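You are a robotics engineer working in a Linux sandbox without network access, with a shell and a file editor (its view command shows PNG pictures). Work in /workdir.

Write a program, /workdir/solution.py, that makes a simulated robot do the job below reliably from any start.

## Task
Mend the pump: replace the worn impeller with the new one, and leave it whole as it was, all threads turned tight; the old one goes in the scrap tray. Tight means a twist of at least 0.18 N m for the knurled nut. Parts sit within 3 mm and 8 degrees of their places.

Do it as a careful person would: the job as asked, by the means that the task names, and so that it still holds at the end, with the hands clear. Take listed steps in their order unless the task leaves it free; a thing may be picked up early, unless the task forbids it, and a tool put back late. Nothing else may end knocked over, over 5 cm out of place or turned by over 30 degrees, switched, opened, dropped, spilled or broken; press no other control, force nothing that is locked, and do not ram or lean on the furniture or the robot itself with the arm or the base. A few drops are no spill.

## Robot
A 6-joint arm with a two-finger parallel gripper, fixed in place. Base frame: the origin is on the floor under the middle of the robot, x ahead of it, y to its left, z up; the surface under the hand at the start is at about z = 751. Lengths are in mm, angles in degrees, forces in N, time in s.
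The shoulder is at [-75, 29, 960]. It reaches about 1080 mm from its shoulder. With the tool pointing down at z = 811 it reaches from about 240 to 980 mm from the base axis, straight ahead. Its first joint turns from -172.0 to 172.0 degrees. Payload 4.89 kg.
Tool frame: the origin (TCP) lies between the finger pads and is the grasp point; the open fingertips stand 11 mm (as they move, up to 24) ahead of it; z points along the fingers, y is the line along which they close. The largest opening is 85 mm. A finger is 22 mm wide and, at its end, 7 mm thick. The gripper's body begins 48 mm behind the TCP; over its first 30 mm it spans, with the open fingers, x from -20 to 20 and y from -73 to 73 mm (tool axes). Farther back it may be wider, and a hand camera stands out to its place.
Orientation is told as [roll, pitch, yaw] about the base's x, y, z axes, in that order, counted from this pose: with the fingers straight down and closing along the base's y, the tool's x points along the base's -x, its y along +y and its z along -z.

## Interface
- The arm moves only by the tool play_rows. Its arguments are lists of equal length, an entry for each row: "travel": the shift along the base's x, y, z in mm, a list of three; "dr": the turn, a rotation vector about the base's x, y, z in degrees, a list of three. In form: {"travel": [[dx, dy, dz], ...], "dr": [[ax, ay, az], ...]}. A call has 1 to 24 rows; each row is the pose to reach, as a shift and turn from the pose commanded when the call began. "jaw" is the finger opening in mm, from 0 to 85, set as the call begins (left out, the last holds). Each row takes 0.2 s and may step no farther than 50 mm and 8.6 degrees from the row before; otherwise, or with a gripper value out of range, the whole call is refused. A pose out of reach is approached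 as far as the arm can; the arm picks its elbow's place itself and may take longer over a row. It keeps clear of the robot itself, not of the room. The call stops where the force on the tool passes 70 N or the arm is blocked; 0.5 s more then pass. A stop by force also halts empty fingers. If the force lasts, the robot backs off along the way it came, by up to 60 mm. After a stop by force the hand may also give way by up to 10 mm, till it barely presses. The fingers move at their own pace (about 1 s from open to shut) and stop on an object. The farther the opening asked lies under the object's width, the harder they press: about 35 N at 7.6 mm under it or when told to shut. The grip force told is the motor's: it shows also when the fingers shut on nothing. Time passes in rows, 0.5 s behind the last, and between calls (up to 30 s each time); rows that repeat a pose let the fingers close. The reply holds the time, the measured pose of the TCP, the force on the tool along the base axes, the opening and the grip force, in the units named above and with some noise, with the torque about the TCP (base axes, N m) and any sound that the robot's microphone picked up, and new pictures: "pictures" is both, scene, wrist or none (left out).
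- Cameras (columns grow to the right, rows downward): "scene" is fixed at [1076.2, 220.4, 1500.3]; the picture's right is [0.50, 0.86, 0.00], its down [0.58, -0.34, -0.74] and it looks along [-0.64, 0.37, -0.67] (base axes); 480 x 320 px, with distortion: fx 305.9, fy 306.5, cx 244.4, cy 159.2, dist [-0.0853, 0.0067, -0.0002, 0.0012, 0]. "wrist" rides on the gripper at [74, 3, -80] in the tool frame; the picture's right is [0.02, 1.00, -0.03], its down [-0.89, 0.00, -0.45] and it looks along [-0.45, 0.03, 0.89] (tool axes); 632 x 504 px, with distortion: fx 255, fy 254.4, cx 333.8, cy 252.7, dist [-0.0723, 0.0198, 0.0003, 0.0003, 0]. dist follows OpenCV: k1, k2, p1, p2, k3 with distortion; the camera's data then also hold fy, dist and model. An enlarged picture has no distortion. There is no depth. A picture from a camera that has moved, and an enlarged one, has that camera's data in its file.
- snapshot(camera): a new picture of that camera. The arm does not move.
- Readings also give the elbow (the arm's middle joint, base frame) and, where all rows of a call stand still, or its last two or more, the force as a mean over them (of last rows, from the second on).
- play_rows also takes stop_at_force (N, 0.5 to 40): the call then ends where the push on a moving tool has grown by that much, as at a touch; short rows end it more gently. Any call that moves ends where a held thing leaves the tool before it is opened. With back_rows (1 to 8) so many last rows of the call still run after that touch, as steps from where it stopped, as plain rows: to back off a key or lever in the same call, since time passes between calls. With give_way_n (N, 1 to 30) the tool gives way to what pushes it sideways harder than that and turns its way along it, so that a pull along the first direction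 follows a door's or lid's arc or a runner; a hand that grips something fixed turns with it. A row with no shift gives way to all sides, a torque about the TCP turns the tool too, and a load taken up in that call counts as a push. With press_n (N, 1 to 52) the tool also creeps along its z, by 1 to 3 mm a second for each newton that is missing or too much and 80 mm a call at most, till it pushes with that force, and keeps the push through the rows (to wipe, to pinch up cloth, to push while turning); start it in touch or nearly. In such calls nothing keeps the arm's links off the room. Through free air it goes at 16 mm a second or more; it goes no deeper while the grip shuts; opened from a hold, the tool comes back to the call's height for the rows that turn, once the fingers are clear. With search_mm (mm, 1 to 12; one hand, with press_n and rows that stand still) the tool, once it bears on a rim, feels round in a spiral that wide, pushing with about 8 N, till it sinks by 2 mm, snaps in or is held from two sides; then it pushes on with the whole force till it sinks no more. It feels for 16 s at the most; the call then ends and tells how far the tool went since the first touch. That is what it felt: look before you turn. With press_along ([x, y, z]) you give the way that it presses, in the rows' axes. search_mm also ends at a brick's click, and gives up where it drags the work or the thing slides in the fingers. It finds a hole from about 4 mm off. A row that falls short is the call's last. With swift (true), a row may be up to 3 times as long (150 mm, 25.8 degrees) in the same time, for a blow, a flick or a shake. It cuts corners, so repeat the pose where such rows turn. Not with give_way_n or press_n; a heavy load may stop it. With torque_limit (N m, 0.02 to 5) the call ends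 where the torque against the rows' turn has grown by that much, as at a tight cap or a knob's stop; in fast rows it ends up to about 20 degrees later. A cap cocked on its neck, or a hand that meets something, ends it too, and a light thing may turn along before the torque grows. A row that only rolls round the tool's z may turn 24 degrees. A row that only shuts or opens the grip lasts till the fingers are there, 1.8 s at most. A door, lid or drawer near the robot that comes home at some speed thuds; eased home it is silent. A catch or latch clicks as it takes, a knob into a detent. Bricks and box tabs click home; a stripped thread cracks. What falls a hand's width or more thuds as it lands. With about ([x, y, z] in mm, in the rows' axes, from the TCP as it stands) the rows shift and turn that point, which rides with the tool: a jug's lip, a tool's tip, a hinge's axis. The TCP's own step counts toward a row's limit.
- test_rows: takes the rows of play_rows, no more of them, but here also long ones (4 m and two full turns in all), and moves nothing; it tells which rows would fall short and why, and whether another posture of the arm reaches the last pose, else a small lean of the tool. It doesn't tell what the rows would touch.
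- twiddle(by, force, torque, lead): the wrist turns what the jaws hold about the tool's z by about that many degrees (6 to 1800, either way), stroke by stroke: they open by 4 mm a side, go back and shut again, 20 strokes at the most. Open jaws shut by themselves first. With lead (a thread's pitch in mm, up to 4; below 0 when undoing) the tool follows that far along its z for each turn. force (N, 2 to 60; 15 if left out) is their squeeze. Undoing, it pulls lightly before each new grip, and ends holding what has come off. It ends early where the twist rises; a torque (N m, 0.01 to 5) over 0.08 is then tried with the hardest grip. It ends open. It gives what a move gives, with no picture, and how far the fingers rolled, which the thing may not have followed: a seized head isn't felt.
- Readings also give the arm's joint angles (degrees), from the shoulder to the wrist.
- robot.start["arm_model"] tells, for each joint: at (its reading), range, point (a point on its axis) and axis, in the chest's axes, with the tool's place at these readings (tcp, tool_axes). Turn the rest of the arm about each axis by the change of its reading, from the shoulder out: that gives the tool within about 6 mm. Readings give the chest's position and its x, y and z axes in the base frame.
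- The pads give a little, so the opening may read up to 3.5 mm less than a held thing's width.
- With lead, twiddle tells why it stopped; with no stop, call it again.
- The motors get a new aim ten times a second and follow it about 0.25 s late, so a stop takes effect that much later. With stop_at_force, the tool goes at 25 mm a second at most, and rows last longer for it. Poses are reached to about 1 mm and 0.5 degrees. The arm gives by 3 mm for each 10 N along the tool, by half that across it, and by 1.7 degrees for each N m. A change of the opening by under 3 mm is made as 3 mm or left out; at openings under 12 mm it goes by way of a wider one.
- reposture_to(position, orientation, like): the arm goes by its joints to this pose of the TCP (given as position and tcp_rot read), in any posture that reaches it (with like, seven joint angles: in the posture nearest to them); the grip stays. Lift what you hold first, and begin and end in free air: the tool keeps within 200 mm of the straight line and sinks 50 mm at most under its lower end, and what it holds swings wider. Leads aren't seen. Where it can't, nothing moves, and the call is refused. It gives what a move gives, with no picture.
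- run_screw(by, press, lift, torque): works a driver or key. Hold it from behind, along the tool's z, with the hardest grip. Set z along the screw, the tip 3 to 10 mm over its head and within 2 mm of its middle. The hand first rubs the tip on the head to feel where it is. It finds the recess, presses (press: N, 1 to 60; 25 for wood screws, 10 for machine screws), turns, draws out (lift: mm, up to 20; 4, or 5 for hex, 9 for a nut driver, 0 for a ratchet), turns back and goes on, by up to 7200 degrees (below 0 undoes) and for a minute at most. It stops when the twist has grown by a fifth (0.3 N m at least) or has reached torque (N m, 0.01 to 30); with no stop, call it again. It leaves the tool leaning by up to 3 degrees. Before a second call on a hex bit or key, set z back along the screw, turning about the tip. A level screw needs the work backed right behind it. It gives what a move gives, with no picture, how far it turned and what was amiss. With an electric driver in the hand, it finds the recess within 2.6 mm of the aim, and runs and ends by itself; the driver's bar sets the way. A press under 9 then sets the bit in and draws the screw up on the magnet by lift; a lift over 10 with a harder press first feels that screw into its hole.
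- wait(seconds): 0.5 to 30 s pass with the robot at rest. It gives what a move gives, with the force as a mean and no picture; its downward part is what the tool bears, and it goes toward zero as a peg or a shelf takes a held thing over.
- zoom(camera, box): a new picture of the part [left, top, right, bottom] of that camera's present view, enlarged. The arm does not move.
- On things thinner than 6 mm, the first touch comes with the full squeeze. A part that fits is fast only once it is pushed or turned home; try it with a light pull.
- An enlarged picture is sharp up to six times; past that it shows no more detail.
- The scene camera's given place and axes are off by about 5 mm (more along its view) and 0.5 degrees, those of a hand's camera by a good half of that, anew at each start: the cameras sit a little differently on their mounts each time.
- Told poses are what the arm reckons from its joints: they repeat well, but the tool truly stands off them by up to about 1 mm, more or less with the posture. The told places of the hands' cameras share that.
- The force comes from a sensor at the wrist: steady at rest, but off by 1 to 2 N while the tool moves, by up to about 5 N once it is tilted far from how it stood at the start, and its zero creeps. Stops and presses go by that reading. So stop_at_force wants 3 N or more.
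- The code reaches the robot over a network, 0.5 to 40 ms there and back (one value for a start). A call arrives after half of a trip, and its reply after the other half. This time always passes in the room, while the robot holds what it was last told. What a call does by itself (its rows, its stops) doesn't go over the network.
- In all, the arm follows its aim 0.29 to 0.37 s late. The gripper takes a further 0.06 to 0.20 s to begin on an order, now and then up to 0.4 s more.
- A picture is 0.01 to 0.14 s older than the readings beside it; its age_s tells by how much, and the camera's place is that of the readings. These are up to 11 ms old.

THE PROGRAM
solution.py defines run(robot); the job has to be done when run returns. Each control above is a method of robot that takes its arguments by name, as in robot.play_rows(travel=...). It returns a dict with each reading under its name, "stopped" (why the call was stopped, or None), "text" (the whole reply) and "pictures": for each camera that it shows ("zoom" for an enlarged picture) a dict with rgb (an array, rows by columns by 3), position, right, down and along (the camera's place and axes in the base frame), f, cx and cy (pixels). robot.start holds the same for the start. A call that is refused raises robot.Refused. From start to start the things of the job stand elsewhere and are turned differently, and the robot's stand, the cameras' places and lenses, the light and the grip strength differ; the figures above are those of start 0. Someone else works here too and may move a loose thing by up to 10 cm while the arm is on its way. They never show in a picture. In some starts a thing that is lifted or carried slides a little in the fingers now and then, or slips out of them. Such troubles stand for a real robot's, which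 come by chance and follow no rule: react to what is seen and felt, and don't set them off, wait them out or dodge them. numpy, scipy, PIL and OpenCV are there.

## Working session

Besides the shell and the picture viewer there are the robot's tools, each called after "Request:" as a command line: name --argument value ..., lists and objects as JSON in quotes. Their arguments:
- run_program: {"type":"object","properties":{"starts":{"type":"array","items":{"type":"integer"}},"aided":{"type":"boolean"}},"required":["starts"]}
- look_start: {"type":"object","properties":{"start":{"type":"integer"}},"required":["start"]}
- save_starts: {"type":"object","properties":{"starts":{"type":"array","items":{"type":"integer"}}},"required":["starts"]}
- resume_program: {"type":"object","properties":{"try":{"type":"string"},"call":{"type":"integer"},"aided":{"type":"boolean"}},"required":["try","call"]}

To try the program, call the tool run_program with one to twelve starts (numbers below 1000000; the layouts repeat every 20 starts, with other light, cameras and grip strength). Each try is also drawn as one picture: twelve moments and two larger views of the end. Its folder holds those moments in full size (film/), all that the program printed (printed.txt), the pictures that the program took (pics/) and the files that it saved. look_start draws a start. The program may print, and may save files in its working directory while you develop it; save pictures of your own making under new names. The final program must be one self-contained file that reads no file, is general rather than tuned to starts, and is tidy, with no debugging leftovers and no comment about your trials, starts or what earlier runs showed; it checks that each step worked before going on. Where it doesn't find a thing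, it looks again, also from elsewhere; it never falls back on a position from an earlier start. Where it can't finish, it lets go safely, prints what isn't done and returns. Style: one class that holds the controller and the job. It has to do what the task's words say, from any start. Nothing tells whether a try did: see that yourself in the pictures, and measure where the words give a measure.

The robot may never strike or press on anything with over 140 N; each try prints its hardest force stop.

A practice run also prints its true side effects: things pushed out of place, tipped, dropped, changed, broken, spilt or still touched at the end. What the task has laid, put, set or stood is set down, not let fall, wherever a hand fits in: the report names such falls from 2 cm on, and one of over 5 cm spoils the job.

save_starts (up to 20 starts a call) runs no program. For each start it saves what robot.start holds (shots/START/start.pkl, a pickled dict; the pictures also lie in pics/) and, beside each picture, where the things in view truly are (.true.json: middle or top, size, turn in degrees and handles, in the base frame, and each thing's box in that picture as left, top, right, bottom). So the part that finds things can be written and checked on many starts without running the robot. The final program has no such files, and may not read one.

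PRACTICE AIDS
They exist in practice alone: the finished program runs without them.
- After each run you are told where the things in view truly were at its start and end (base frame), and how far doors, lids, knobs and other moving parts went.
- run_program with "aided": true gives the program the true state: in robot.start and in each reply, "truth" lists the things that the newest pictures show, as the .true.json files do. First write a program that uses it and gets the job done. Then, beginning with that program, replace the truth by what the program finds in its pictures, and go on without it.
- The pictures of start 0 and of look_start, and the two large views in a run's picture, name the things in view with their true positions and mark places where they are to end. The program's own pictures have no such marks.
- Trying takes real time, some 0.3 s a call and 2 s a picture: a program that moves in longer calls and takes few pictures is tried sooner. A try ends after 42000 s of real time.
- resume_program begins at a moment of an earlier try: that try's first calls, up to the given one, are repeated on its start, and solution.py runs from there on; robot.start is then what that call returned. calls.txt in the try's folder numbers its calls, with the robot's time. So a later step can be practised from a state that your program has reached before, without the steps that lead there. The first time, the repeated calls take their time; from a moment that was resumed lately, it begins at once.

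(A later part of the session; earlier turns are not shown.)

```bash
        return min(np.hypot(np.maximum(level_distance(points, (x, y)) - radius, 0),
                            np.maximum(points[:, 2] - top, 0)).min()
                   for x, y, radius, top in self.obstacles(part))

    @staticmethod
    def grip_on(part, yaw, lean=0.0):
        """The tool's pose in the part's frame when it pinches the part, leaning about its closing line."""
        attitude = rotation(yaw * UP) @ FINGERS_DOWN @ rotation((0, lean, 0))
        depth = (part.depth - 11 * abs(np.sin(np.radians(lean)))) / np.cos(np.radians(lean))
        return frame(attitude, part.pinch * UP - (fingertip(part.width) - depth) * attitude[:, 2])

    def choose_grip(self, part):
        """The most upright grip that is within reach and keeps the hand off other things."""
        def cost(option):
            pose = part.pose @ self.grip_on(part, *option)
            room = 25 if part.on_pump else min(self.clearance(pose, part.width + 16, part), 25)
            short = max(-self.spare_reach(shifted(pose, 35 * UP)), 0)
            wrist = abs(self.wrist_angle_at(pose))
            return 50 * short + 0.4 * (25 - room) ** 2 + 4 * abs(option[1]) + 0.1 * wrist + 500 * (wrist > 150)

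        return self.grip_on(part, *min(product(part.grip_yaws, range(0, -36, -4)), key=cost))

    def grasp(self, part):
        """Sets the fingers round a part, looking again on the way, and shuts them."""
        part.pose = self.levelled(part.pose)
        grip = self.choose_grip(part)
        self.set_jaw(part.width + 16)
        self.travel(shifted(part.pose @ grip, 35 * UP))
        pose = self.sight(part, part.pose, rises=(-3, 0, 3))
        if pose is None:
            raise RuntimeError(f"the {part.name} is no longer where it was seen")
        part.pose = self.levelled(pose)
        goal = part.pose @ grip
        self.settle(shifted(goal, (part.top - part.pinch + part.depth + 4) * UP))
        if self.feel_to(goal, step=4) and self.tool[2, 3] > goal[2, 3] + 2.5:
            raise RuntimeError(f"the fingers met something above the {part.name}")
        self.settle(goal)
        self.shut_on(part)
        self.hold(part)

    @staticmethod
    def levelled(pose):
        """The pose stood exactly upright, if it is so as nearly as can be seen."""
        return upright(pose[:3, 3], bearing(pose[:3, 0])) if tilt_of(pose) < 3 else pose

    def shut_on(self, part):
        self.rest(jaw=0)
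        if abs(self.reading["finger_gap"] - part.width + 1) > 4:
            self.set_jaw(part.width + 16)
            raise RuntimeError(f"the fingers did not close on the {part.name}")

    def hold(self, part):
        self.held, self.in_hand = part, np.linalg.inv(self.tool) @ part.pose

    def check_hold(self):
        """Measures how the held part sits in the fingers, and tells how far it has slid."""
        part, before = self.held, self.in_hand
        pose = self.sight(part, part.pose, radius=5, rises=range(-10, 5, 2))
        if pose is None:
            raise RuntimeError(f"the {part.name} is not to be seen in the fingers")
        part.pose = pose
        self.hold(part)
        return np.linalg.norm(self.in_hand[:3, 3] - before[:3, 3])

    def release(self):
        part, self.held = self.held, None
        self.rest(jaw=float(part.width + 14))

    def carrying_pose(self, target, yaws=(0,)):
        """The tool's pose that brings the held part to a target, turned by the handiest of some yaws."""
        poses = [target @ upright((0, 0, 0), yaw) @ np.linalg.inv(self.in_hand) for yaw in yaws]
        return min(poses, key=lambda pose: abs(self.wrist_angle_at(pose)))

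    def set_down(self, spot, lowest):
        """Lowers the held part, upright, until it rests on what is at spot, or as low as lowest."""
        part = self.held
        self.travel(shifted(self.carrying_pose(upright(spot), range(0, 360, 5)), 50 * UP))
        self.check_hold()
        goal = self.carrying_pose(upright(spot, bearing(part.pose[:3, 0])))
        self.settle(shifted(goal, 48 * UP))
        touched = self.feel_to(shifted(goal, 8 * UP), step=5)
        if not (touched or self.feel_to(shifted(goal, (lowest - spot[2] - 8) * UP))):
            raise RuntimeError(f"there is nothing under the {part.name}")
        if part.pose[2, 3] > spot[2] + 4:
            raise RuntimeError(f"something is in the way under the {part.name}")
        self.release()
        self.rise(35)
        pose = self.sight(part, part.pose)
        if pose is None or tilt_of(pose) > 12:
            raise RuntimeError(f"the {part.name} does not stand where it was set down")
        part.pose = pose

    def park(self, spot=None):
        self.set_down(self.free_spot(self.held) if spot is None else spot, self.table)

    def fetch(self, part):
        """Ends with a loose part held squarely; one that is held askew is set down and taken again."""
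        for _ in range(3):
            if self.held is not part:
                self.find(part)
                self.grasp(part)
                self.rise(25)
            self.check_hold()
            pinch = apply(self.in_hand, part.pinch * UP)
            if tilt_of(self.in_hand) > 173 and abs(pinch[0]) < 5 and pinch[2] < fingertip(part.width) - 1:
                return
            self.park()
        raise RuntimeError(f"the {part.name} does not sit squarely in the fingers")

    def line_up(self, target, height, yaws=(0,)):
        """Brings the held part exactly to a height over a target. Returns the tool's pose at the target."""
        self.travel(shifted(self.carrying_pose(target, yaws), (height + 12) * UP))
        for _ in range(3):
            slid = self.check_hold()
            goal = self.carrying_pose(target, yaws)
            near = abs(self.tool[2, 3] - goal[2, 3] - height) < 3
            self.settle(shifted(goal, height * UP))
            if near and slid < 1:
                break
        return goal

    # ------------------------------------------------------------ threads

    def nut_grip(self, nut, wrist_angle):
        home = self.home_of(nut)
        return home @ self.grip_on(nut, self.outward_yaw(home[:3, 3]) - wrist_angle)

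    def reach_for_nut(self, nut, wrist_angle):
        """Sets the open fingers round a nut on its stud."""
        self.sight_pump()
        goal = self.nut_grip(nut, wrist_angle)
        self.set_jaw(nut.width + 14)
        self.travel(shifted(goal, 25 * UP))
        self.settle(shifted(goal, 22 * UP))
        if self.feel_to(goal, step=4) and self.tool[2, 3] > goal[2, 3] + 2.5:
            raise RuntimeError(f"the fingers met something above the {nut.name}")

    def regrip_nut(self, nut, wrist_angle):
        """Opens, swings the wrist back and shuts on the nut again."""
        self.set_jaw(nut.width + 12)
        if abs(wrist_angle - self.wrist_angle) > 3:
            self.roll(wrist_angle - self.wrist_angle)
        self.settle(pointing_down(self.nut_grip(nut, 0)[:3, 3], self.reading["tcp_rot"][2]))
        self.shut_on(nut)

    def turn_nut(self, nut, angle, **options):
        """Turns the gripped nut, following its thread. Tells whether its twist stopped the turn."""
        before = self.wrist_angle
        stopped = self.roll(angle, angle / 360 * THREAD_PITCH * self.scale, **options)
        turns = (self.wrist_angle - before) / 360
        nut.lift = float(np.clip(nut.lift - turns * THREAD_PITCH, 0, THREAD_LENGTH))
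        return stopped

    def comes_free(self):
        """Pulls lightly on the gripped nut and tells whether it follows."""
        start = self.tool
        if not self.feel_to(shifted(start, 5 * UP), step=1.0, force=4):
            return self.tool[2, 3] > start[2, 3] + 3.5
        return False

    def unscrew(self, nut):
        self.reach_for_nut(nut, WRIST_SWING)
        for _ in range(12):
            self.regrip_nut(nut, WRIST_SWING)
            if nut.lift < 0.5:
                self.turn_nut(nut, -30, step=6)
            self.turn_nut(nut, -WRIST_SWING - self.wrist_angle)
            nut.pose = self.home_of(nut)
            self.in_hand = np.linalg.inv(self.tool) @ nut.pose
            if nut.lift > THREAD_LENGTH - 0.3 and self.comes_free():
                self.held, nut.on_pump = nut, False
                self.rise(16, step=3)
                return
        raise RuntimeError(f"the {nut.name} does not come off")

    def put_on_stud(self, nut):
        self.fetch(nut)
        self.sight_pump()
        nut.lift = THREAD_LENGTH
        home, yaws = self.home_of(nut), range(0, 360, 5)
        free = (STUD_TOP - PLATE - THREAD_LENGTH) * self.scale
        self.travel(shifted(self.carrying_pose(home, yaws), (free + 30) * UP))
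        stud = upright(self.on_pump(nut.stud))
        view = self.look(stud[:3, 3] + 12 * UP, 20)
        seen, share = best_fit(view, stud_model(self.scale, view.camera[:3, 3] - stud[:3, 3]), stud, 1.5,
                               (1, 1, 0.01, 0.01, 0.01, 0.01), step=0.5)
        if share > FOUND:
            home = shifted(home, seen[:3, 3] - stud[:3, 3])
        goal = self.line_up(home, free + 4, yaws)
        self.lower_onto(goal, free)
        nut.on_pump = True
        self.release()

    def lower_onto(self, goal, length):
        """Lowers the held part over a pin of this length, feeling round for it if the part lands on top."""
        if not self.feel_to(shifted(goal, -5 * UP), step=1.5):
            raise RuntimeError(f"the {self.held.name} met nothing at its place")
        if self.tool[2, 3] > goal[2, 3] + length / 2:
            self.rest(12, press_n=8, search_mm=3, press_along=[0, 0, -1])
        if self.tool[2, 3] > goal[2, 3] + length / 2:
            raise RuntimeError(f"the {self.held.name} does not go down into its place")

    def run_down(self, nut):
        """Turns a nut that sits on its stud down to its seat, slowly over the last turn."""
        for _ in range(13):
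            self.regrip_nut(nut, -WRIST_SWING)
            push = {"press_n": 4} if nut.lift > THREAD_LENGTH - 0.5 else {}
            quick = min((nut.lift - 0.8) / THREAD_PITCH * 360, 2 * WRIST_SWING)
            stopped = quick > 20 and self.turn_nut(nut, quick, torque_limit=0.1, **push)
            if not stopped and self.wrist_angle < WRIST_SWING - 20:
                stopped = self.turn_nut(nut, WRIST_SWING - self.wrist_angle, step=7, torque_limit=0.1)
            if stopped and self.twist_up(nut, SNUG):
                return
        raise RuntimeError(f"the {nut.name} does not come to its seat")

    def twist_up(self, nut, twist):
        """Turns a nut on in small steps until it resists with this twist. Tells whether it does."""
        self.regrip_nut(nut, min(self.wrist_angle, WRIST_SWING - 60))
        zero = []
        for _ in range(3):
            self.rest()
            zero.append(self.reading["ft_torque"][2])
        twists = [0.0]
        for _ in range(25):
            self.roll(2)
            twists.append(self.reading["ft_torque"][2] - np.mean(zero))
            if np.mean(twists[-2:]) >= twist:
                return True
        return False

    def leave_nut(self, nut):
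        self.set_jaw(nut.width + 14)
        self.rise(25)

    # ------------------------------------------------------------ steps

    def find_the_rest(self):
        self.find(self.new)
        self.find_tray()

    def take_off(self, part):
        """Takes a nut or the cover off the pump and lays it on the table."""
        spot = None
        if part.on_pump:
            spot = self.free_spot(part)
            if part.kind == "nut":
                self.unscrew(part)
            else:
                self.sight_pump()
                self.grasp(part)
                if self.feel_to(shifted(self.tool, (STUD_TOP * self.scale + 6) * UP), step=2.5, force=12):
                    self.release()
                    raise RuntimeError("the cover sticks on its studs")
                part.on_pump = False
        elif self.held is not part:
            self.fetch(part)
        self.park(spot)

    def pull_worn_impeller(self):
        worn = self.worn
        self.sight_pump()
        pose = self.sight(worn, self.home_of(worn), radius=3, rises=range(0, 16, 3), any_yaw=True)
        if pose is None:
            worn.on_pump = self.seat is None
            raise RuntimeError("the worn impeller is not to be seen in the pump")
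        worn.pose = pose
        if self.seat is None:
            seat = np.linalg.inv(self.pump) @ pose
            self.seat = upright(seat[2, 3] * UP, bearing(seat[:3, 0]))
        self.grasp(worn)
        self.rise((STUD_TOP - SHAFT_FOOT) * self.scale + 8, step=3)
        worn.on_pump = False

    def scrap_worn_impeller(self):
        if self.worn.on_pump:
            self.pull_worn_impeller()
        elif self.held is not self.worn:
            self.fetch(self.worn)
        self.find_tray()
        self.set_down(self.tray[0] + (TRAY_FLOOR - TRAY_RIM) * UP, self.table + TRAY_FLOOR)
        self.check_scrap()

    def check_scrap(self):
        self.find_tray()
        self.find(self.worn)
        if level_distance(self.worn.pose[:3, 3], self.tray[0]) > 0.3 * self.tray[1] or tilt_of(self.worn.pose) > 12:
            raise RuntimeError("the worn impeller is not in the tray")

    def fit_new_impeller(self):
        new = self.new
        if new.on_pump:
            self.grasp(new)
        else:
            self.fetch(new)
            self.sight_pump()
            goal = self.line_up(self.home_of(new), (STUD_TOP - SHAFT_FOOT) * self.scale + 3, range(0, 360, 90))
            self.feel_to(shifted(goal, (SHAFT_LENGTH * self.scale + 4) * UP), step=4)
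            self.settle(shifted(goal, (self.tool[2, 3] - goal[2, 3]) * UP))
            self.feel_to(shifted(goal, -3 * UP), step=1.5)
            if self.tool[2, 3] - goal[2, 3] > (SHAFT_LENGTH - 3) * self.scale:
                raise RuntimeError("the new impeller does not go onto the shaft")
            new.on_pump = True
        for force in (20, 35, 48):
            self.rest(12, press_n=force, press_along=[0, 0, -1])
            pose = self.sight(new, self.home_of(new), radius=2, rises=range(0, 20, 2))
            if force > 20 and pose is not None and pose[2, 3] < self.home_of(new)[2, 3] + 0.7:
                break
        self.release()
        self.rise(40)
        self.sight_pump()
        self.check_home(new)

    def check_home(self, part):
        home = self.home_of(part)
        pose = self.sight(part, home, radius=4, rises=range(0, 22, 3))
        if pose is None:
            part.on_pump = False
            raise RuntimeError(f"the {part.name} is not to be seen in its place")
        part.pose, error = pose, np.linalg.inv(home) @ pose
        turned = wrapped(bearing(error[:3, 0]), part.period)
        if np.linalg.norm(error[:3, 3]) > 1.8 or tilt_of(error) > 4 or abs(turned) > 6:
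            raise RuntimeError(f"the {part.name} is not home")

    def refit_cover(self):
        self.fetch(self.cover)
        self.sight_pump()
        studs = STUD_TOP * self.scale
        self.lower_onto(self.line_up(self.pump, studs + 5), studs)
        self.release()
        self.rise(40)
        self.check_home(self.cover)
        self.cover.on_pump = True

    def screw_on(self, nut):
        if nut.on_pump:
            self.reach_for_nut(nut, -WRIST_SWING)
        else:
            self.put_on_stud(nut)
        self.run_down(nut)
        self.leave_nut(nut)
        self.sight_pump()
        if nut.lift > 0.8:
            self.unscrew(nut)
            raise RuntimeError(f"the {nut.name} jammed above its seat")

    def tighten(self, nut):
        self.reach_for_nut(nut, 0)
        tight = self.twist_up(nut, TIGHT)
        self.leave_nut(nut)
        if not tight:
            raise RuntimeError(f"the {nut.name} is not tight")

    # ------------------------------------------------------------ the whole

    def plan(self):
        """The steps in their order, each with the words for it."""
        def for_nuts(words, action):
            return [(f"{words} nut {i + 1}", lambda i=i: action(self.nuts[i])) for i in range(len(STUDS))]

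        return [("find the pump", self.survey),
                ("find the new impeller and the tray", self.find_the_rest),
                *for_nuts("take off", self.take_off),
                ("take off the cover", lambda: self.take_off(self.cover)),
                ("put the worn impeller in the tray", self.scrap_worn_impeller),
                ("fit the new impeller", self.fit_new_impeller),
                ("put the cover back", self.refit_cover),
                *for_nuts("screw on", self.screw_on),
                *for_nuts("tighten", self.tighten)]

    def attempt(self, words, action, tries=6):
        for _ in range(tries):
            try:
                action()
                return True
            except (RuntimeError, self.robot.Refused) as trouble:
                print(f"{words}: {trouble}")
                self.back_off()
        return False

    def back_off(self):
        """Gets the hand clear, letting go first of anything that is fast on the pump."""
        try:
            if self.held and self.held.on_pump:
                self.release()
            elif not self.held and self.reading["gripper_force"] > 5:
                self.set_jaw(self.reading["finger_gap"] + 14)
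            self.rise(max(self.clear_height() - self.tool[2, 3], 0))
        except (RuntimeError, self.robot.Refused) as trouble:
            print(f"backing off: {trouble}")

    def run(self):
        steps = self.plan()
        while steps and self.attempt(*steps[0]):
            steps.pop(0)
        if self.held:
            self.attempt("let go", lambda: self.held and self.park())
        self.back_off()
        print("Not done: " + "; ".join(words for words, _ in steps) if steps else "The pump is mended.")


def run(robot):
    PumpRepair(robot).run()
EOF
cat > dev/wrap.py <<'EOF'


# ======== development wrapper ========
import pickle as _pk, time as _tm, traceback as _tb
np.set_printoptions(precision=2, suppress=True, linewidth=200)
_LOG = []
def _log(*a): _LOG.append(' '.join(str(x) for x in a))
def _ps(p): return 'None' if p is None else '%s yaw %.1f tilt %.1f' % (p[:3,3], bearing(p[:3,0]), tilt_of(p))
class _Rec:
    def __init__(s, r): s._r = r; s.start = r.start; s.Refused = r.Refused; s.calls = []; s.truth = None; s.npic = 0
    def __getattr__(s, name):
        def call(**kw):
            try: rep = getattr(s._r, name)(**kw)
            except s.Refused as e:
                _log('   REFUSED', name, e); s.calls.append((name, kw, str(e))); raise
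            slim = dict(rep); slim['pictures'] = {k: {a: b for a, b in v.items() if a != 'rgb'} for k, v in (rep.get('pictures') or {}).items()}
            s.calls.append((name, kw, slim))
            if slim['pictures']: s.truth = rep.get('truth'); s.npic += 1; _log('  c%d' % len(s.calls), name, 'pic', s.npic, kw.get('box', ''))
            else:
                extra = [l for l in rep['text'].split('\n') if not l.startswith(('t:', 'position', 'tcp_rot', 'contact_f', 'ft_t', 'finger_gap', 'gripper_f', 'joint', 'elbow', 'chest', 'mean force', 'truth'))]
                _log('  c%d' % len(s.calls), 't', rep['t'], len(kw.get('travel', [])), np.round(kw['travel'][-1], 1), np.round(kw['dr'][-1], 1), {k: v for k, v in kw.items() if k not in ('travel', 'dr')} or '', '->', rep['position'], rep['tcp_rot'], 'j', rep['joint angles'][-1], 'F', rep['contact_force'], 'Tz', rep['ft_torque'][2], 'gap', rep['finger_gap'], rep['gripper_force'], ' | '.join(e[:150] for e in extra))
            return rep
        return call
def _hook(job, rec):
    def wrap(name, after=None):
        f = getattr(job, name, None)
        if f is None: return
        def g(*a, **k):
            _log('>', name, *[getattr(x, 'name', x if isinstance(x, (str, float, int)) else '') for x in a])
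            try: r = f(*a, **k)
            except RuntimeError as e:
                _log('!', name, e); raise
            if after: _log('<', name, after(r, *a))
            return r
        setattr(job, name, g)
    def truth(part, pose):
        if pose is None or not rec.truth: return ''
        c = apply(pose, part.top/2*UP); key = {'nut': 'nut', 'cover': 'cover'}.get(part.kind, part.name)
        T = [t for t in rec.truth if key in t['name']]
        if not T: return ''
        t = min(T, key=lambda t: np.linalg.norm(c-t['centre'])); tc = np.array(t['centre'])
        if part.kind == 'cover': tc = tc - 9.6*job.scale*heading(t['yaw']+90)
        return 'ERR %s yaw %.1f tilt %s' % (c-tc, wrapped(bearing(pose[:3,0])-t['yaw'], part.period or 1e-9), t['tilt'])
    wrap('sight', lambda r, part, *a: '%s %s %s' % (part.name, _ps(r), truth(part, r)))
    wrap('survey', lambda r: 'mount %s scale %.4f pump %s table %.1f' % (job.mount_error, job.scale, _ps(job.pump), job.table))
    wrap('sight_pump', lambda r: '%s lifts %s' % (_ps(job.pump), np.array([n.lift for n in job.nuts])))
    wrap('find_tray', lambda r: job.tray); wrap('free_spot', lambda r, p: r); wrap('comes_free', lambda r: r); wrap('twist_up', lambda r, *a: r)
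    wrap('check_hold', lambda r: 'slid %.2f in_hand %s' % (r, _ps(job.in_hand)))
    for n in 'attempt find grasp set_down fetch line_up unscrew put_on_stud lower_onto run_down check_home back_off search right_up'.split(): wrap(n)
    global best_fit
    bf = best_fit
    def best_fit(view, model, guess, *a, **k):
        t = _tm.process_time(); r = bf(view, model, guess, *a, **k); _log('    fit pic', rec.npic, 'n', len(model.points), _ps(r[0]), 'share %.2f' % r[1], '%.1fs' % (_tm.process_time()-t))
        rec.fits.append(dict(pic=rec.npic, model=model, guess=guess, pose=r[0], share=r[1], camera=view.camera, tool=view.tool, gap=view.gap, screens=view.screens, a=a, k=k, truth=rec.truth)); return r
def run(robot):
    rec = _Rec(robot); rec.fits = []; job = PumpRepair(rec); _hook(job, rec)
    try: _main(job, rec)
    except Exception: print(_tb.format_exc()[-900:])
    finally:
        _pk.dump(dict(start=robot.start, calls=rec.calls, fits=rec.fits), open('rec.pkl', 'wb')); open('log.txt', 'w').write('\n'.join(_LOG)+'\n')
def _main(job, rec): job.run()
EOF
cat > dev/build.sh <<'EOF'
#!/bin/bash
# build.sh final | dev [extra files]
cd /workdir; cat src/*.py > solution.py
if [ "$1" != final ]; then shift; cat dev/wrap.py "$@" >> solution.py; fi
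python3 -m py_compile solution.py && wc -l solution.py
EOF
chmod +x dev/build.sh; dev/build.sh dev
cat > dev/t1.py <<'EOF'
exec(open('dev/lib.py').read())
for s in (0,3,7,8,9,11,12,17):
    st = pickle.load(open(f'shots/{s}/start.pkl','rb')); job = PumpRepair(SimpleNamespace(start=st)); t=time.time()
    L = lambda n: load(f'runs/009_start{s}/{n}.pkl')
    c = pump_candidates(make_view(st['pictures']['scene']), 3)
    f = job.pump_in_view(L('over'), c[0], 70, 4.0); g = job.pump_in_view(L('overz'), f[0][:3,3], 12, 2.0)
    job.pump, job.scale = g[0], g[2]; V=[L('calz%d'%k) for k in range(4)]
    F=[best_fit(v, closed_pump_model(job.scale,(1,1,1)), job.pump, 16, UPRIGHT_SPREAD, rises=range(-20,21,4), step=2.) for v in V]
    l = job.calibrate(V,[p for p,_ in F], L('fingers')); job.turn_to_outlet(V[0])
    tr = red_tray(remounted(L('tray'), job.mount_error), np.array(tru(L('tray'),'scrap')[0]['top'])+18*UP)
    print(s, '%.2f %.2f %.2f'%(f[1],g[1],g[2]), np.array([q for _,q in F]), job.mount_error-cal0(s), '%.3f'%(job.scale-SC[s]), l, '%.1f'%(bearing(job.pump[:3,0])-tru(V[0],'intake cover')[0]['yaw']), tr[0]-tru(L('tray'),'scrap')[0]['top'], round(tr[1]), '%.1fs'%(time.time()-t))
print(job.arm, job.wrist_angle_at(job.tool), job.wrist_angle)
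EOF
python3 dev/t1.py
```

```text
1405 solution.py
0 0.73 0.73 0.96 [0.82 0.72 0.7  0.75] [-0.38  0.13  0.5  -0.04  0.04  0.27] -0.004 [1.52 1.07 0.44] 0.2 [ 2.31  1.54 18.  ] 133 2.2s
3 0.66 0.70 1.12 [0.74 0.73 0.69 0.7 ] [ 0.06  0.31  0.68  0.06 -0.04  0.13] 0.001 [1.34 1.27 1.26] 0.3 [ 2.62  2.77 18.  ] 133 2.1s
7 0.69 0.71 1.16 [0.72 0.67 0.64 0.64] [ 0.33  0.17 -0.44 -0.   -0.1   0.2 ] 0.002 [1.36 0.1  0.63] 0.2 [ 2.5   4.07 18.  ] 125 2.0s
8 0.72 0.68 1.08 [0.74 0.62 0.67 0.67] [-0.29 -0.43 -0.55 -0.09  0.08 -0.17] -0.000 [2.24 0.16 1.33] 0.2 [ 1.13  2.85 18.  ] 129 2.0s
9 0.67 0.61 1.04 [0.68 0.71 0.57 0.58] [-0.55 -0.15  0.19 -0.05  0.14  0.01] -0.001 [-0.16  1.83  0.05] 0.1 [ 1.85  1.77 18.  ] 119 2.1s
11 0.69 0.65 0.92 [0.72 0.7  0.7  0.68] [ 0.49 -0.02  0.52 -0.05 -0.15  0.13] 0.001 [ 1.62 -0.08  0.72] -0.1 [ 2.15  3.99 18.  ] 133 2.1s
12 0.70 0.66 1.00 [0.71 0.7  0.67 0.7 ] [-0.26  0.87 -0.62  0.13  0.03  0.48] -0.003 [0.04 0.11 0.92] -0.4 [ 3.6  2.8 18. ] 120 2.1s
17 0.73 0.73 1.00 [0.76 0.66 0.66 0.75] [ 0.21  0.83 -0.18  0.15  0.02  0.41] 0.006 [0.22 1.49 0.51] -0.5 [ 2.  2. 18.] 133 2.1s
namespace(shoulder=array([ 60. ,   0.2, 959.9]), length=np.float64(816.984980001617), sideways=np.float64(134.10588), wrist=np.float64(99.96950999999999), hand=np.float64(242.00833999999998)) 72.79444244171691 72.8
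```

```bash
cd /workdir && ls && wc -l src/* dev/*.py && cat src/00_head.py src/10_geometry.py src/20_models.py
```

```text
__pycache__
dev
pics
runs
shots
solution.py
src
start0
   15 src/00_head.py
   74 src/10_geometry.py
  143 src/20_models.py
  285 src/30_vision.py
  827 src/40_job.py
   76 dev/base.py
   37 dev/coarse.py
   22 dev/geo1.py
   28 dev/geo2.py
   56 dev/geo3.py
   33 dev/lib.py
   12 dev/mont.py
   10 dev/pix.py
   12 dev/t1.py
   61 dev/wrap.py
 1691 total
"""Replaces a sump pump's worn impeller.

The three knurled nuts and the cover are taken off and laid on the table, the worn impeller goes
into the scrap tray, the new one is pressed onto the square shaft, and cover and nuts go back on.
Every part is found, and measured again in the fingers, by fitting a model of its edges to the
wrist camera's pictures. Lengths are in mm, angles in degrees, forces in N and twists in N m.
"""
from itertools import product
from types import SimpleNamespace

import cv2
import numpy as np
from scipy.optimize import least_squares
from scipy.spatial.transform import Rotation

# ---------------------------------------------------------------- poses (4 x 4, mm and degrees)

UP = np.array([0.0, 0.0, 1.0])
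FINGERS_DOWN = np.diag([-1.0, 1.0, -1.0])


def frame(rotation=np.eye(3), position=(0, 0, 0)):
    pose = np.eye(4)
    pose[:3, :3], pose[:3, 3] = rotation, position
    return pose


def rotation(vector):
    return Rotation.from_rotvec(vector, degrees=True).as_matrix()


def rotation_vector(matrix):
    return Rotation.from_matrix(matrix).as_rotvec(degrees=True)


def upright(position, yaw=0.0):
    return frame(rotation(yaw * UP), position)


def pointing_down(position, yaw):
    return frame(rotation(yaw * UP) @ FINGERS_DOWN, position)


def shifted(pose, shift):
    return frame(pose[:3, :3], pose[:3, 3] + shift)


def nudged(pose, step):
    """The pose shifted by step[:3] and turned about its own origin by step[3:6]."""
    return frame(rotation(step[3:6]) @ pose[:3, :3], pose[:3, 3] + step[:3])


def apply(pose, points):
    return np.asarray(points) @ pose[:3, :3].T + pose[:3, 3]


def unit(vectors):
    return vectors / np.maximum(np.linalg.norm(vectors, axis=-1, keepdims=True), 1e-9)


def heading(yaw):
    yaw = np.radians(yaw)
    return np.stack([np.cos(yaw), np.sin(yaw), np.zeros_like(yaw)], -1)


def bearing(vector):
    return float(np.degrees(np.arctan2(vector[1], vector[0])))


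def wrapped(angle, period=360.0):
    return (angle + period / 2) % period - period / 2


def tilt_of(pose):
    return float(np.degrees(np.arccos(np.clip(pose[2, 2], -1, 1))))


def level_distance(a, b):
    return np.linalg.norm(np.asarray(a)[..., :2] - np.asarray(b)[..., :2], axis=-1)


def disc_grid(centre, radius, step):
    """Points of a level grid that lie within the radius of the centre."""
    ticks = np.arange(-(radius // step), radius // step + 1) * step
    x, y = np.meshgrid(ticks, ticks)
    inside = np.hypot(x, y) <= radius
    return centre + np.stack([x[inside], y[inside], np.zeros(inside.sum())], -1)


# ---------------------------------------------------------------- shapes
# The pump and its parts share one scale, which is measured; these are their sizes at scale 1.
# A part's origin is the middle of its underside, the pump's the middle of its housing's rim.

STUDS = 60 * heading(np.array([90.0, 210.0, 330.0]))
STUD_TOP = 20.2
HOUSING_RADIUS = 51.1
HOUSING_HEIGHT = 109.4
OUTLET_BEARING = 20.0
PLATE = 5.0
KNOB_RADIUS, KNOB_TOP = 21.0, 28.4
NUT_RADIUS, NUT_COLLAR, NUT_TOP = 12.8, 4.6, 16.15
THREAD_PITCH, THREAD_LENGTH = 1.0, 7.0
DISC_RADIUS, VANE_TOP, HUB_RADIUS, HUB_TOP = 38.25, 10.55, 10.3, 28.6
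SHAFT_FOOT, SHAFT_LENGTH = -17.0, 21.0
ROUGH_TABLE_HEIGHT, BOARD_THICKNESS, TRAY_FLOOR, TRAY_RIM = 751.0, 9.0, 4.0, 22.0


def fingertip(gap):
    """How far the fingertips stand ahead of the TCP at this opening."""
    return np.sqrt(56.8 ** 2 - (gap / 2 - 5.4) ** 2) - 32.7


def hand_boxes(gap):
    """Opposite corners of boxes round the fingers, their links and the body, in the tool's frame."""
    half, tip = gap / 2, fingertip(gap)
    boxes = np.array([((-12, half - 0.3, tip - 40), (12, half + 8, tip)),
                      ((-8, half + 5, tip - 45), (8, half + 16, tip - 8)),
                      ((-20, half + 2, -70), (20, max(half + 32, 62), tip - 42)),
                      ((-40, 0, -150), (40, 45, -58))])
    return np.concatenate([boxes, boxes * (1, -1, 1)])


def hand_points(gap):
    """Points all over the hand and its camera, in the tool's frame."""
    boxes = [*hand_boxes(gap), ((40, -22, -120), (100, 22, -62)), ((-72, -22, -130), (-40, 22, -62))]
    shares = np.array(list(product(np.linspace(0, 1, 4), repeat=3)))
    return np.concatenate([low + shares * np.subtract(high, low) for low, high in boxes])


def circle(radius, z, count, centre=(0, 0)):
    angles = (np.arange(count) + 0.5) * 360 / count
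    return radius * heading(angles) + (centre[0], centre[1], z), heading(angles + 90)


def line(start, end, count):
    start, end = np.asarray(start, float), np.asarray(end, float)
    shares = (np.arange(count)[:, None] + 0.5) / count
    return start + shares * (end - start), np.tile(unit(end - start), (count, 1))


def make_model(curves, solids=(), scale=1.0):
    """Edge points with their tangents, and the upright cylinders that may hide them."""
    points, tangents = (np.concatenate(column) for column in zip(*curves))
    return SimpleNamespace(points=points * scale, tangents=tangents, solids=np.array(solids) * scale)


def pads_model(gap):
    """The bright side faces of the two finger pads, in the tool's frame."""
    curves = []
    for side in (1, -1):
        inner, outer = side * (gap / 2 + 1.57), side * (gap / 2 + 6.67)
        curves += [line((11, y, -12), (11, y, 18), 16) for y in (inner, outer)]
        curves += [line((11, inner + side, z), (11, outer - side, z), 12) for z in (-13.85, 20.15)]
    return make_model(curves)


def nut_model(scale):
    curves = [circle(NUT_RADIUS, NUT_TOP, 44), circle(3.05, NUT_TOP, 20), circle(NUT_RADIUS, NUT_COLLAR, 36)]
    return make_model(curves, [(0, 0, NUT_RADIUS, NUT_COLLAR, NUT_TOP)], scale)


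def bore_edges():
    corners = 4.13 * np.sqrt(2) * heading(45.0 + 90 * np.arange(5)) + HUB_TOP * UP
    return [line(a, b, 7) for a, b in zip(corners, corners[1:])]


def impeller_model(scale):
    def vane(shares, yaw):
        return (10.5 + 26.5 * shares[:, None]) * heading(yaw - 0.7 + 31.8 * shares) + VANE_TOP * UP

    curves = [circle(DISC_RADIUS, 2.6, 56), circle(HUB_RADIUS, HUB_TOP - 0.7, 20), *bore_edges()]
    shares = np.linspace(0.1, 0.92, 6)
    for yaw in range(0, 360, 45):
        points = vane(shares, yaw)
        along = unit(vane(shares + 0.01, yaw) - points)
        curves += [(points + side * np.cross(along, UP), along) for side in (1.05, -1.05)]
    return make_model(curves, [(0, 0, HUB_RADIUS, 0, HUB_TOP - 0.7), (0, 0, DISC_RADIUS, 0, 2.6)], scale)


def cover_shape():
    curves = [circle(HOUSING_RADIUS, PLATE, 90), circle(KNOB_RADIUS, KNOB_TOP, 24)]
    solids = [(0, 0, HOUSING_RADIUS, 0, PLATE), (0, 0, KNOB_RADIUS, 0, KNOB_TOP)]
    return curves, solids + [(x, y, 10.8, 0, PLATE) for x, y, _ in STUDS]


def cover_model(scale):
    curves, solids = cover_shape()
    for stud in STUDS:
        curves += [circle(10.8, PLATE, 24, stud), circle(3.64, PLATE, 10, stud)]
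    return make_model(curves, solids, scale)


def closed_pump_model(scale, lifts):
    """The pump with its cover on; lifts tells how far each nut is off its seat (None: no nut)."""
    curves, solids = cover_shape()
    for stud, lift in zip(STUDS, lifts):
        if lift is None:
            curves += [circle(10.8, PLATE, 30, stud), circle(1.9, STUD_TOP, 8, stud)]
            solids.append((stud[0], stud[1], 3, 0, STUD_TOP))
        else:
            top = PLATE + lift + NUT_TOP
            curves += [circle(NUT_RADIUS, top, 36, stud), circle(3.05, top, 16, stud)]
            solids.append((stud[0], stud[1], NUT_RADIUS, 0, top))
    return make_model(curves, solids, scale)


def open_pump_model(scale):
    curves = [circle(radius, 0, 44) for radius in (HOUSING_RADIUS, 47.85, 44.4, 42.6)]
    for stud in STUDS:
        curves += [circle(9.85, 0, 30, stud), circle(1.9, STUD_TOP, 8, stud)]
    return make_model(curves, [(x, y, 3, -1, STUD_TOP) for x, y, _ in STUDS], scale)


def stud_model(scale, towards_eye):
    """The outline of one stud above the cover, as seen from a direction."""
    side = 2.85 * unit(np.cross(towards_eye, UP))
    flanks = [line(s + (PLATE + 1) * UP, s + (STUD_TOP - 1.5) * UP, 12) for s in (side, -side)]
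    return make_model([circle(1.9, STUD_TOP, 16), circle(2.85, STUD_TOP - 1.0, 16), *flanks], (), scale)


def make_part(name, kind, scale):
    """A part: its model, where it is pinched (height, width, depth in the fingers) and its state."""
    model, radius, top, width, pinch, depth, period, grip_yaws = {
        "nut": (nut_model, NUT_RADIUS, NUT_TOP, 2 * NUT_RADIUS, 10.4, 6.4, 0, range(0, 360, 15)),
        "cover": (cover_model, 71.0, KNOB_TOP, 2 * KNOB_RADIUS, 18.0, 10.0, 120, range(30, 360, 60)),
        "impeller": (impeller_model, DISC_RADIUS, HUB_TOP, 2 * HUB_RADIUS, 20.4, 8.4, 90, range(0, 360, 45)),
    }[kind]
    return SimpleNamespace(name=name, kind=kind, model=model(scale), radius=radius * scale, top=top * scale,
                           width=width * scale, pinch=pinch * scale, depth=depth * scale, period=period,
                           grip_yaws=grip_yaws, pose=None, on_pump=False, lift=0.0)
```

```bash
cd /workdir && cat src/30_vision.py
```

```text
# ---------------------------------------------------------------- pictures


def make_view(picture, tool=None, gap=None):
    """A picture freed of distortion, with its camera and the directions of its edges."""
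    focal = np.array([picture["f"], picture.get("fy", picture["f"])])
    centre = np.array([picture["cx"], picture["cy"]]) - 0.5
    rgb = np.ascontiguousarray(picture["rgb"], dtype=np.float32)
    if picture.get("dist") is not None:
        lens = np.array([[focal[0], 0, centre[0]], [0, focal[1], centre[1]], [0, 0, 1]])
        maps = cv2.initUndistortRectifyMap(lens, np.asarray(picture["dist"], float), None, lens,
                                           rgb.shape[1::-1], cv2.CV_32FC1)
        rgb = cv2.remap(rgb, *maps, cv2.INTER_LINEAR, borderMode=cv2.BORDER_REPLICATE)
    axes = Rotation.from_matrix(np.column_stack([picture[k] for k in ("right", "down", "along")]))
    smooth = np.log(cv2.GaussianBlur(rgb, (0, 0), 0.9) + 40)
    dx, dy = (cv2.Scharr(smooth, -1, *order, scale=1 / 32) for order in ((1, 0), (0, 1)))
    xx, yy, xy = (dx * dx).mean(-1), (dy * dy).mean(-1), (dx * dy).mean(-1)
    return SimpleNamespace(rgb=rgb, camera=frame(axes.as_matrix(), picture["position"]), focal=focal,
                           centre=centre, tool=tool, gap=gap, screens=[],
                           edges=np.dstack([xx - yy, 2 * xy, xx + yy]),
                           grain=float(6 * np.percentile(xx + yy, 35) + 2e-5))


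def altered(view, **changes):
    return SimpleNamespace(**{**vars(view), **changes})


def remounted(view, error):
    """The view with its camera shifted and turned on its bracket."""
    return altered(view, camera=view.tool @ nudged(np.linalg.inv(view.tool) @ view.camera, error))


def project(view, points):
    local = (np.asarray(points) - view.camera[:3, 3]) @ view.camera[:3, :3]
    return local[..., :2] / np.maximum(local[..., 2:], 1.0) * view.focal + view.centre


def pixels_per_mm(view, point):
    return view.focal[0] / max((point - view.camera[:3, 3]) @ view.camera[:3, 2], 1.0)


def in_picture(view, pixels, margin=2):
    return np.all((pixels > margin) & (pixels < np.array(view.rgb.shape[1::-1]) - 1 - margin), axis=-1)


def sample(image, columns, rows):
    """Values of an image at a 2-D array of places; zero outside it."""
    return cv2.remap(image, columns.astype(np.float32), rows.astype(np.float32), cv2.INTER_LINEAR)


def crosses_slab(start, step, low, high):
    """The stretch of start + t * step that lies between two bounds."""
    step = np.where(np.abs(step) < 1e-9, 1e-9, step)
    a, b = (low - start) / step, (high - start) / step
    return np.minimum(a, b), np.maximum(a, b)


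def behind_solids(points, eye, solids):
    """Which points an upright cylinder (x, y, radius, bottom, top) hides from the eye."""
    hidden = np.zeros(len(points), bool)
    step = eye - points
    square = np.maximum((step[:, :2] ** 2).sum(1), 1e-9)
    for x, y, radius, bottom, top in solids:
        offset = points[:, :2] - (x, y)
        nearest = -(offset * step[:, :2]).sum(1) / square
        reach = nearest ** 2 - ((offset ** 2).sum(1) - (radius - 0.3) ** 2) / square
        half = np.sqrt(np.maximum(reach, 0))
        enter, leave = crosses_slab(points[:, 2], step[:, 2], bottom + 0.3, top - 0.3)
        hidden |= np.maximum(np.maximum(enter, nearest - half), 0) < np.minimum(leave, nearest + half)
    return hidden


def behind_hand(view, points):
    """Which points the gripper, or the part that it holds, hides."""
    hidden = np.zeros(len(points), bool)
    if view.tool is None:
        return hidden
    to_tool = np.linalg.inv(view.tool)
    start = apply(to_tool, points)
    step = apply(to_tool, view.camera[:3, 3]) - start
    for low, high in hand_boxes(view.gap):
        enter, leave = crosses_slab(start, step, low, high)
        hidden |= np.maximum(enter.max(1), 0) < np.minimum(leave.min(1), 1)
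    for pose, solids in view.screens:
        to_screen = np.linalg.inv(pose)
        hidden |= behind_solids(apply(to_screen, points), apply(to_screen, view.camera[:3, 3]), solids)
    return hidden


def visible(view, model, pose):
    """Which of the model's edge points the view shows at this pose."""
    eye = apply(np.linalg.inv(pose), view.camera[:3, 3])
    points = apply(pose, model.points)
    return (in_picture(view, project(view, points)) & ~behind_hand(view, points)
            & ~behind_solids(model.points, eye, model.solids))


def edge_directions(view, blur=0.0):
    """Doubled edge directions as vectors of length up to one, spread over blur pixels."""
    field = view.edges / (view.edges[..., 2:] + view.grain)
    if blur > 0.5:
        field = cv2.GaussianBlur(field, (0, 0), blur)
        field = field / (0.75 * field[..., 2:] + 0.25)
    return np.ascontiguousarray(field[..., :2])


def match(view, field, model, attitude, places):
    """How well the picture's edges run along the model's (-1 to 1), for each of many places."""
    eye = (view.camera[:3, 3] - places.mean(0)) @ attitude
    keep = ~behind_solids(model.points, eye, model.solids)
    to_camera = attitude.T @ view.camera[:3, :3]
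    point = (model.points[keep] @ to_camera).T.astype(np.float32)
    tangent = (model.tangents[keep] @ to_camera).T.astype(np.float32)
    origins = ((places - view.camera[:3, 3]) @ view.camera[:3, :3]).astype(np.float32)
    (fx, fy), (cx, cy) = view.focal.tolist(), view.centre.tolist()
    scores = []
    for origin in np.array_split(origins, len(origins) // 2000 + 1):
        depth = np.maximum(origin[:, 2:] + point[2], 1)
        u, v = (origin[:, :1] + point[0]) / depth, (origin[:, 1:2] + point[1]) / depth
        du, dv = tangent[0] - u * tangent[2], tangent[1] - v * tangent[2]
        seen = sample(field, u * fx + cx, v * fy + cy)
        agree = (seen[..., 0] * (dv * dv - du * du) - 2 * seen[..., 1] * du * dv) / (du * du + dv * dv + 1e-9)
        scores.append(agree.mean(1))
    return np.concatenate(scores)


def trace_edges(view, model, pose, reach):
    """For each visible model point the nearest strong edge across it, within about reach mm.

    Returns the points' indices, the edges' pixels, their normals and their weights (0 to 1).
    """
    index = np.flatnonzero(visible(view, model, pose))
    if not len(index):
        return index, np.zeros((0, 2)), np.zeros((0, 2)), np.zeros(0)
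    pixels = project(view, apply(pose, model.points[index]))
    along = unit(project(view, apply(pose, model.points[index] + 0.1 * model.tangents[index])) - pixels)
    nx, ny = along[:, 1:], -along[:, :1]
    width = float(np.clip(reach * pixels_per_mm(view, pose[:3, 3]), 1.0, 40.0))
    steps = np.arange(-np.ceil(4 * width) - 1, np.ceil(4 * width) + 2) / 2
    seen = sample(view.edges, pixels[:, :1] + nx * steps, pixels[:, 1:] + ny * steps)
    across = np.maximum(seen[..., 0] * (nx * nx - ny * ny) + 2 * seen[..., 1] * nx * ny, 0)
    strength = cv2.GaussianBlur(np.sqrt(across), (5, 1), 1.0)
    before, here, after = strength[:, :-2], strength[:, 1:-1], strength[:, 2:]
    clear = (across / (seen[..., 2] + view.grain))[:, 1:-1] ** 2
    merit = ((here >= before) & (here > after)) * clear * np.exp(-0.5 * (steps[1:-1] / width) ** 2)
    best = np.arange(len(index)), (merit * here ** 0.3).argmax(1)
    bend = np.minimum(before[best] - 2 * here[best] + after[best], -1e-9)
    offset = steps[1:-1][best[1]] + np.clip(0.25 * (before[best] - after[best]) / bend, -0.5, 0.5)
    normals = np.hstack([nx, ny])
    return index, pixels + normals * offset[:, None], normals, merit[best]


def fit_edges(arrange, spread, reaches=(2.0, 1.2, 0.7, 0.4, 0.4)):
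    """Finds the parameters x for which the (view, model, pose) triples of arrange(x) lie on edges.

    spread is how far each parameter may be expected from zero. Returns x and the share of the
    visible model that is borne out, for each triple.
    """
    spread = np.asarray(spread, float)
    x = np.zeros(len(spread))

    def misses(values, traces):
        return np.concatenate([
            ((project(view, apply(pose, model.points[index])) - edges) * normals).sum(1)
            / pixels_per_mm(view, pose[:3, 3])
            for (view, model, pose), (index, edges, normals, _) in zip(arrange(values), traces)])

    for reach in reaches:
        traces = [trace_edges(*triple, reach) for triple in arrange(x)]
        weights = np.concatenate([trace[3] for trace in traces])
        miss = misses(x, traces)
        slopes = np.column_stack([(misses(x + 1e-3 * step, traces) - miss) / 1e-3 for step in np.diag(spread)])
        change = np.zeros(len(x))
        for _ in range(6):
            weighted = slopes.T * weights / (1 + ((miss + slopes @ change) / (0.6 * reach)) ** 2) ** 2 / 0.4 ** 2
            change = -np.linalg.solve(weighted @ slopes + np.eye(len(x)), weighted @ miss + x / spread)
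        x = x + change * spread
    traces = [trace_edges(*triple, reaches[-1]) for triple in arrange(x)]
    return x, [trace[3].sum() / max(len(trace[3]), 0.3 * len(model.points))
               for trace, (_, model, _) in zip(traces, arrange(x))]


def fit_pose(views, model, pose, spread, **options):
    """Refines a pose in one or more views. Returns it and the share of the model borne out."""
    x, shares = fit_edges(lambda step: [(view, model, nudged(pose, step)) for view in views], spread, **options)
    return nudged(pose, x), float(np.mean(shares))


def likely_poses(view, model, attitudes, places, step, count):
    """The best few distinct poses among all attitudes at all places of a grid of this step."""
    field = edge_directions(view, 0.4 * step * pixels_per_mm(view, places.mean(0)))
    scores = np.array([match(view, field, model, attitude, places) for attitude in attitudes])
    best, poses = scores.max(0), []
    while len(poses) < count and best.max() > 0:
        index = best.argmax()
        poses.append(frame(attitudes[scores[:, index].argmax()], places[index]))
        best[np.linalg.norm(places - places[index], axis=1) < 3 * step] = 0
    return poses


def best_fit(view, model, guess, radius, spread, yaws=(0,), rises=(0,), step=1.5):
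    """Searches round a guessed pose and refines the likeliest finds. Returns a pose and its share."""
    places = np.concatenate([disc_grid(guess[:3, 3] + rise * UP, radius, step) for rise in rises])
    attitudes = [guess[:3, :3] @ rotation(yaw * UP) for yaw in yaws]
    reaches = (step, 0.7 * step, 0.7, 0.4, 0.4)
    fits = [fit_pose([view], model, pose, spread, reaches=reaches)
            for pose in likely_poses(view, model, attitudes, places, step, 3)]
    return max(fits, key=lambda fit: fit[1], default=(guess, 0.0))


def colours_at(view, points):
    """The picture's colours at a 2-D array of points; black outside it."""
    pixels = project(view, points)
    return sample(view.rgb, pixels[..., 0], pixels[..., 1])


def blueness(rgb):
    return np.clip(((rgb[..., 2] - rgb[..., 0]) / (rgb[..., 2] + rgb[..., 0] + 20) - 0.08) / 0.2, 0, 1)


def redness(rgb):
    return np.log((rgb[..., 0] + 8) / (rgb[..., 1] + 8))


def level_map(centre, half, step):
    """A square level grid of points, as a 2-D array."""
    x, y = np.meshgrid(*[np.arange(-half, half + 1, step, dtype=float)] * 2)
    return centre + np.stack([x, y, np.zeros_like(x)], -1)


def pump_candidates(view, count):
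    """Places where a view from the side shows a dark top over a blue rim, a pale body and a blue foot."""
    places = level_map((ROUGH_TABLE_HEIGHT + BOARD_THICKNESS) * UP, 1000, 8)
    towards = view.camera[:3, 3] - places
    facing = np.degrees(np.arctan2(towards[..., 1], towards[..., 0]))
    light = np.percentile(view.rgb.max(-1), 75)

    def darkness(rgb):
        return np.clip((0.62 - rgb.max(-1) / light) / 0.2, 0, 1) * (1 - blueness(rgb))

    def arc(measure, radius, z, span):
        return np.mean([measure(colours_at(view, places + radius * heading(facing + angle) + z * UP))
                        for angle in np.linspace(-span, span, 9)], 0)

    scores = np.max([arc(darkness, 36 * s, 115 * s, 160) * arc(blueness, 52 * s, 98 * s, 70)
                     * (1 - arc(blueness, 46 * s, 50 * s, 50)) * arc(blueness, 56 * s, 12 * s, 70)
                     for s in (1.0, 1.1)], 0)
    scores *= np.abs(level_distance(places, (0, 0)) - 675) < 375
    found = []
    while len(found) < count and scores.max() > 0.03:
        found.append(places[np.unravel_index(scores.argmax(), scores.shape)])
        scores[level_distance(places, found[-1]) < 120] = 0
    return found


def red_tray(view, centre):
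    """The middle and the narrower width of the tray's rim, sought in the level plane round centre."""
    step = 2
    points = level_map(centre, 330, step)
    red = redness(colours_at(view, points)) - np.median(redness(view.rgb)) > 0.45
    red = cv2.morphologyEx(red.astype(np.uint8), cv2.MORPH_OPEN, np.ones((2, 2), np.uint8))
    red = cv2.morphologyEx(red, cv2.MORPH_CLOSE, np.ones((5, 5), np.uint8))
    trays = []
    for outline in cv2.findContours(red, cv2.RETR_EXTERNAL, cv2.CHAIN_APPROX_SIMPLE)[0]:
        middle, sides, _ = cv2.minAreaRect(outline)
        filled = cv2.contourArea(cv2.convexHull(outline)) / max(sides[0] * sides[1], 1)
        if 95 < step * min(sides) and step * max(sides) < 170 and filled > 0.8:
            trays.append((points[0, 0] + step * np.append(middle, 0), step * min(sides)))
    return min(trays, key=lambda tray: level_distance(tray[0], centre), default=None)


def clutter_map(view, points, likely_bare):
    """For a level map of points: how unlike bare table each looks, from 0 to 1."""
    flat = points.reshape(-1, 3)
    shown = (in_picture(view, project(view, flat)) & ~behind_hand(view, flat)).reshape(points.shape[:2])
    colour = np.log(cv2.GaussianBlur(colours_at(view, points), (0, 0), 1.0) + 10)
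    light = colour.mean(-1)
    tint = colour - light[..., None]
    table = likely_bare & shown
    off_tint = np.linalg.norm(tint - np.median(tint[table], 0), axis=-1)
    off_light = np.abs(light - np.median(light[table]))
    unlike = np.maximum((off_tint - 0.035) / 0.05, (off_light - 0.45) / 0.4)
    return np.where(shown, np.clip(unlike, 0, 1), 0.5).astype(np.float32)
```

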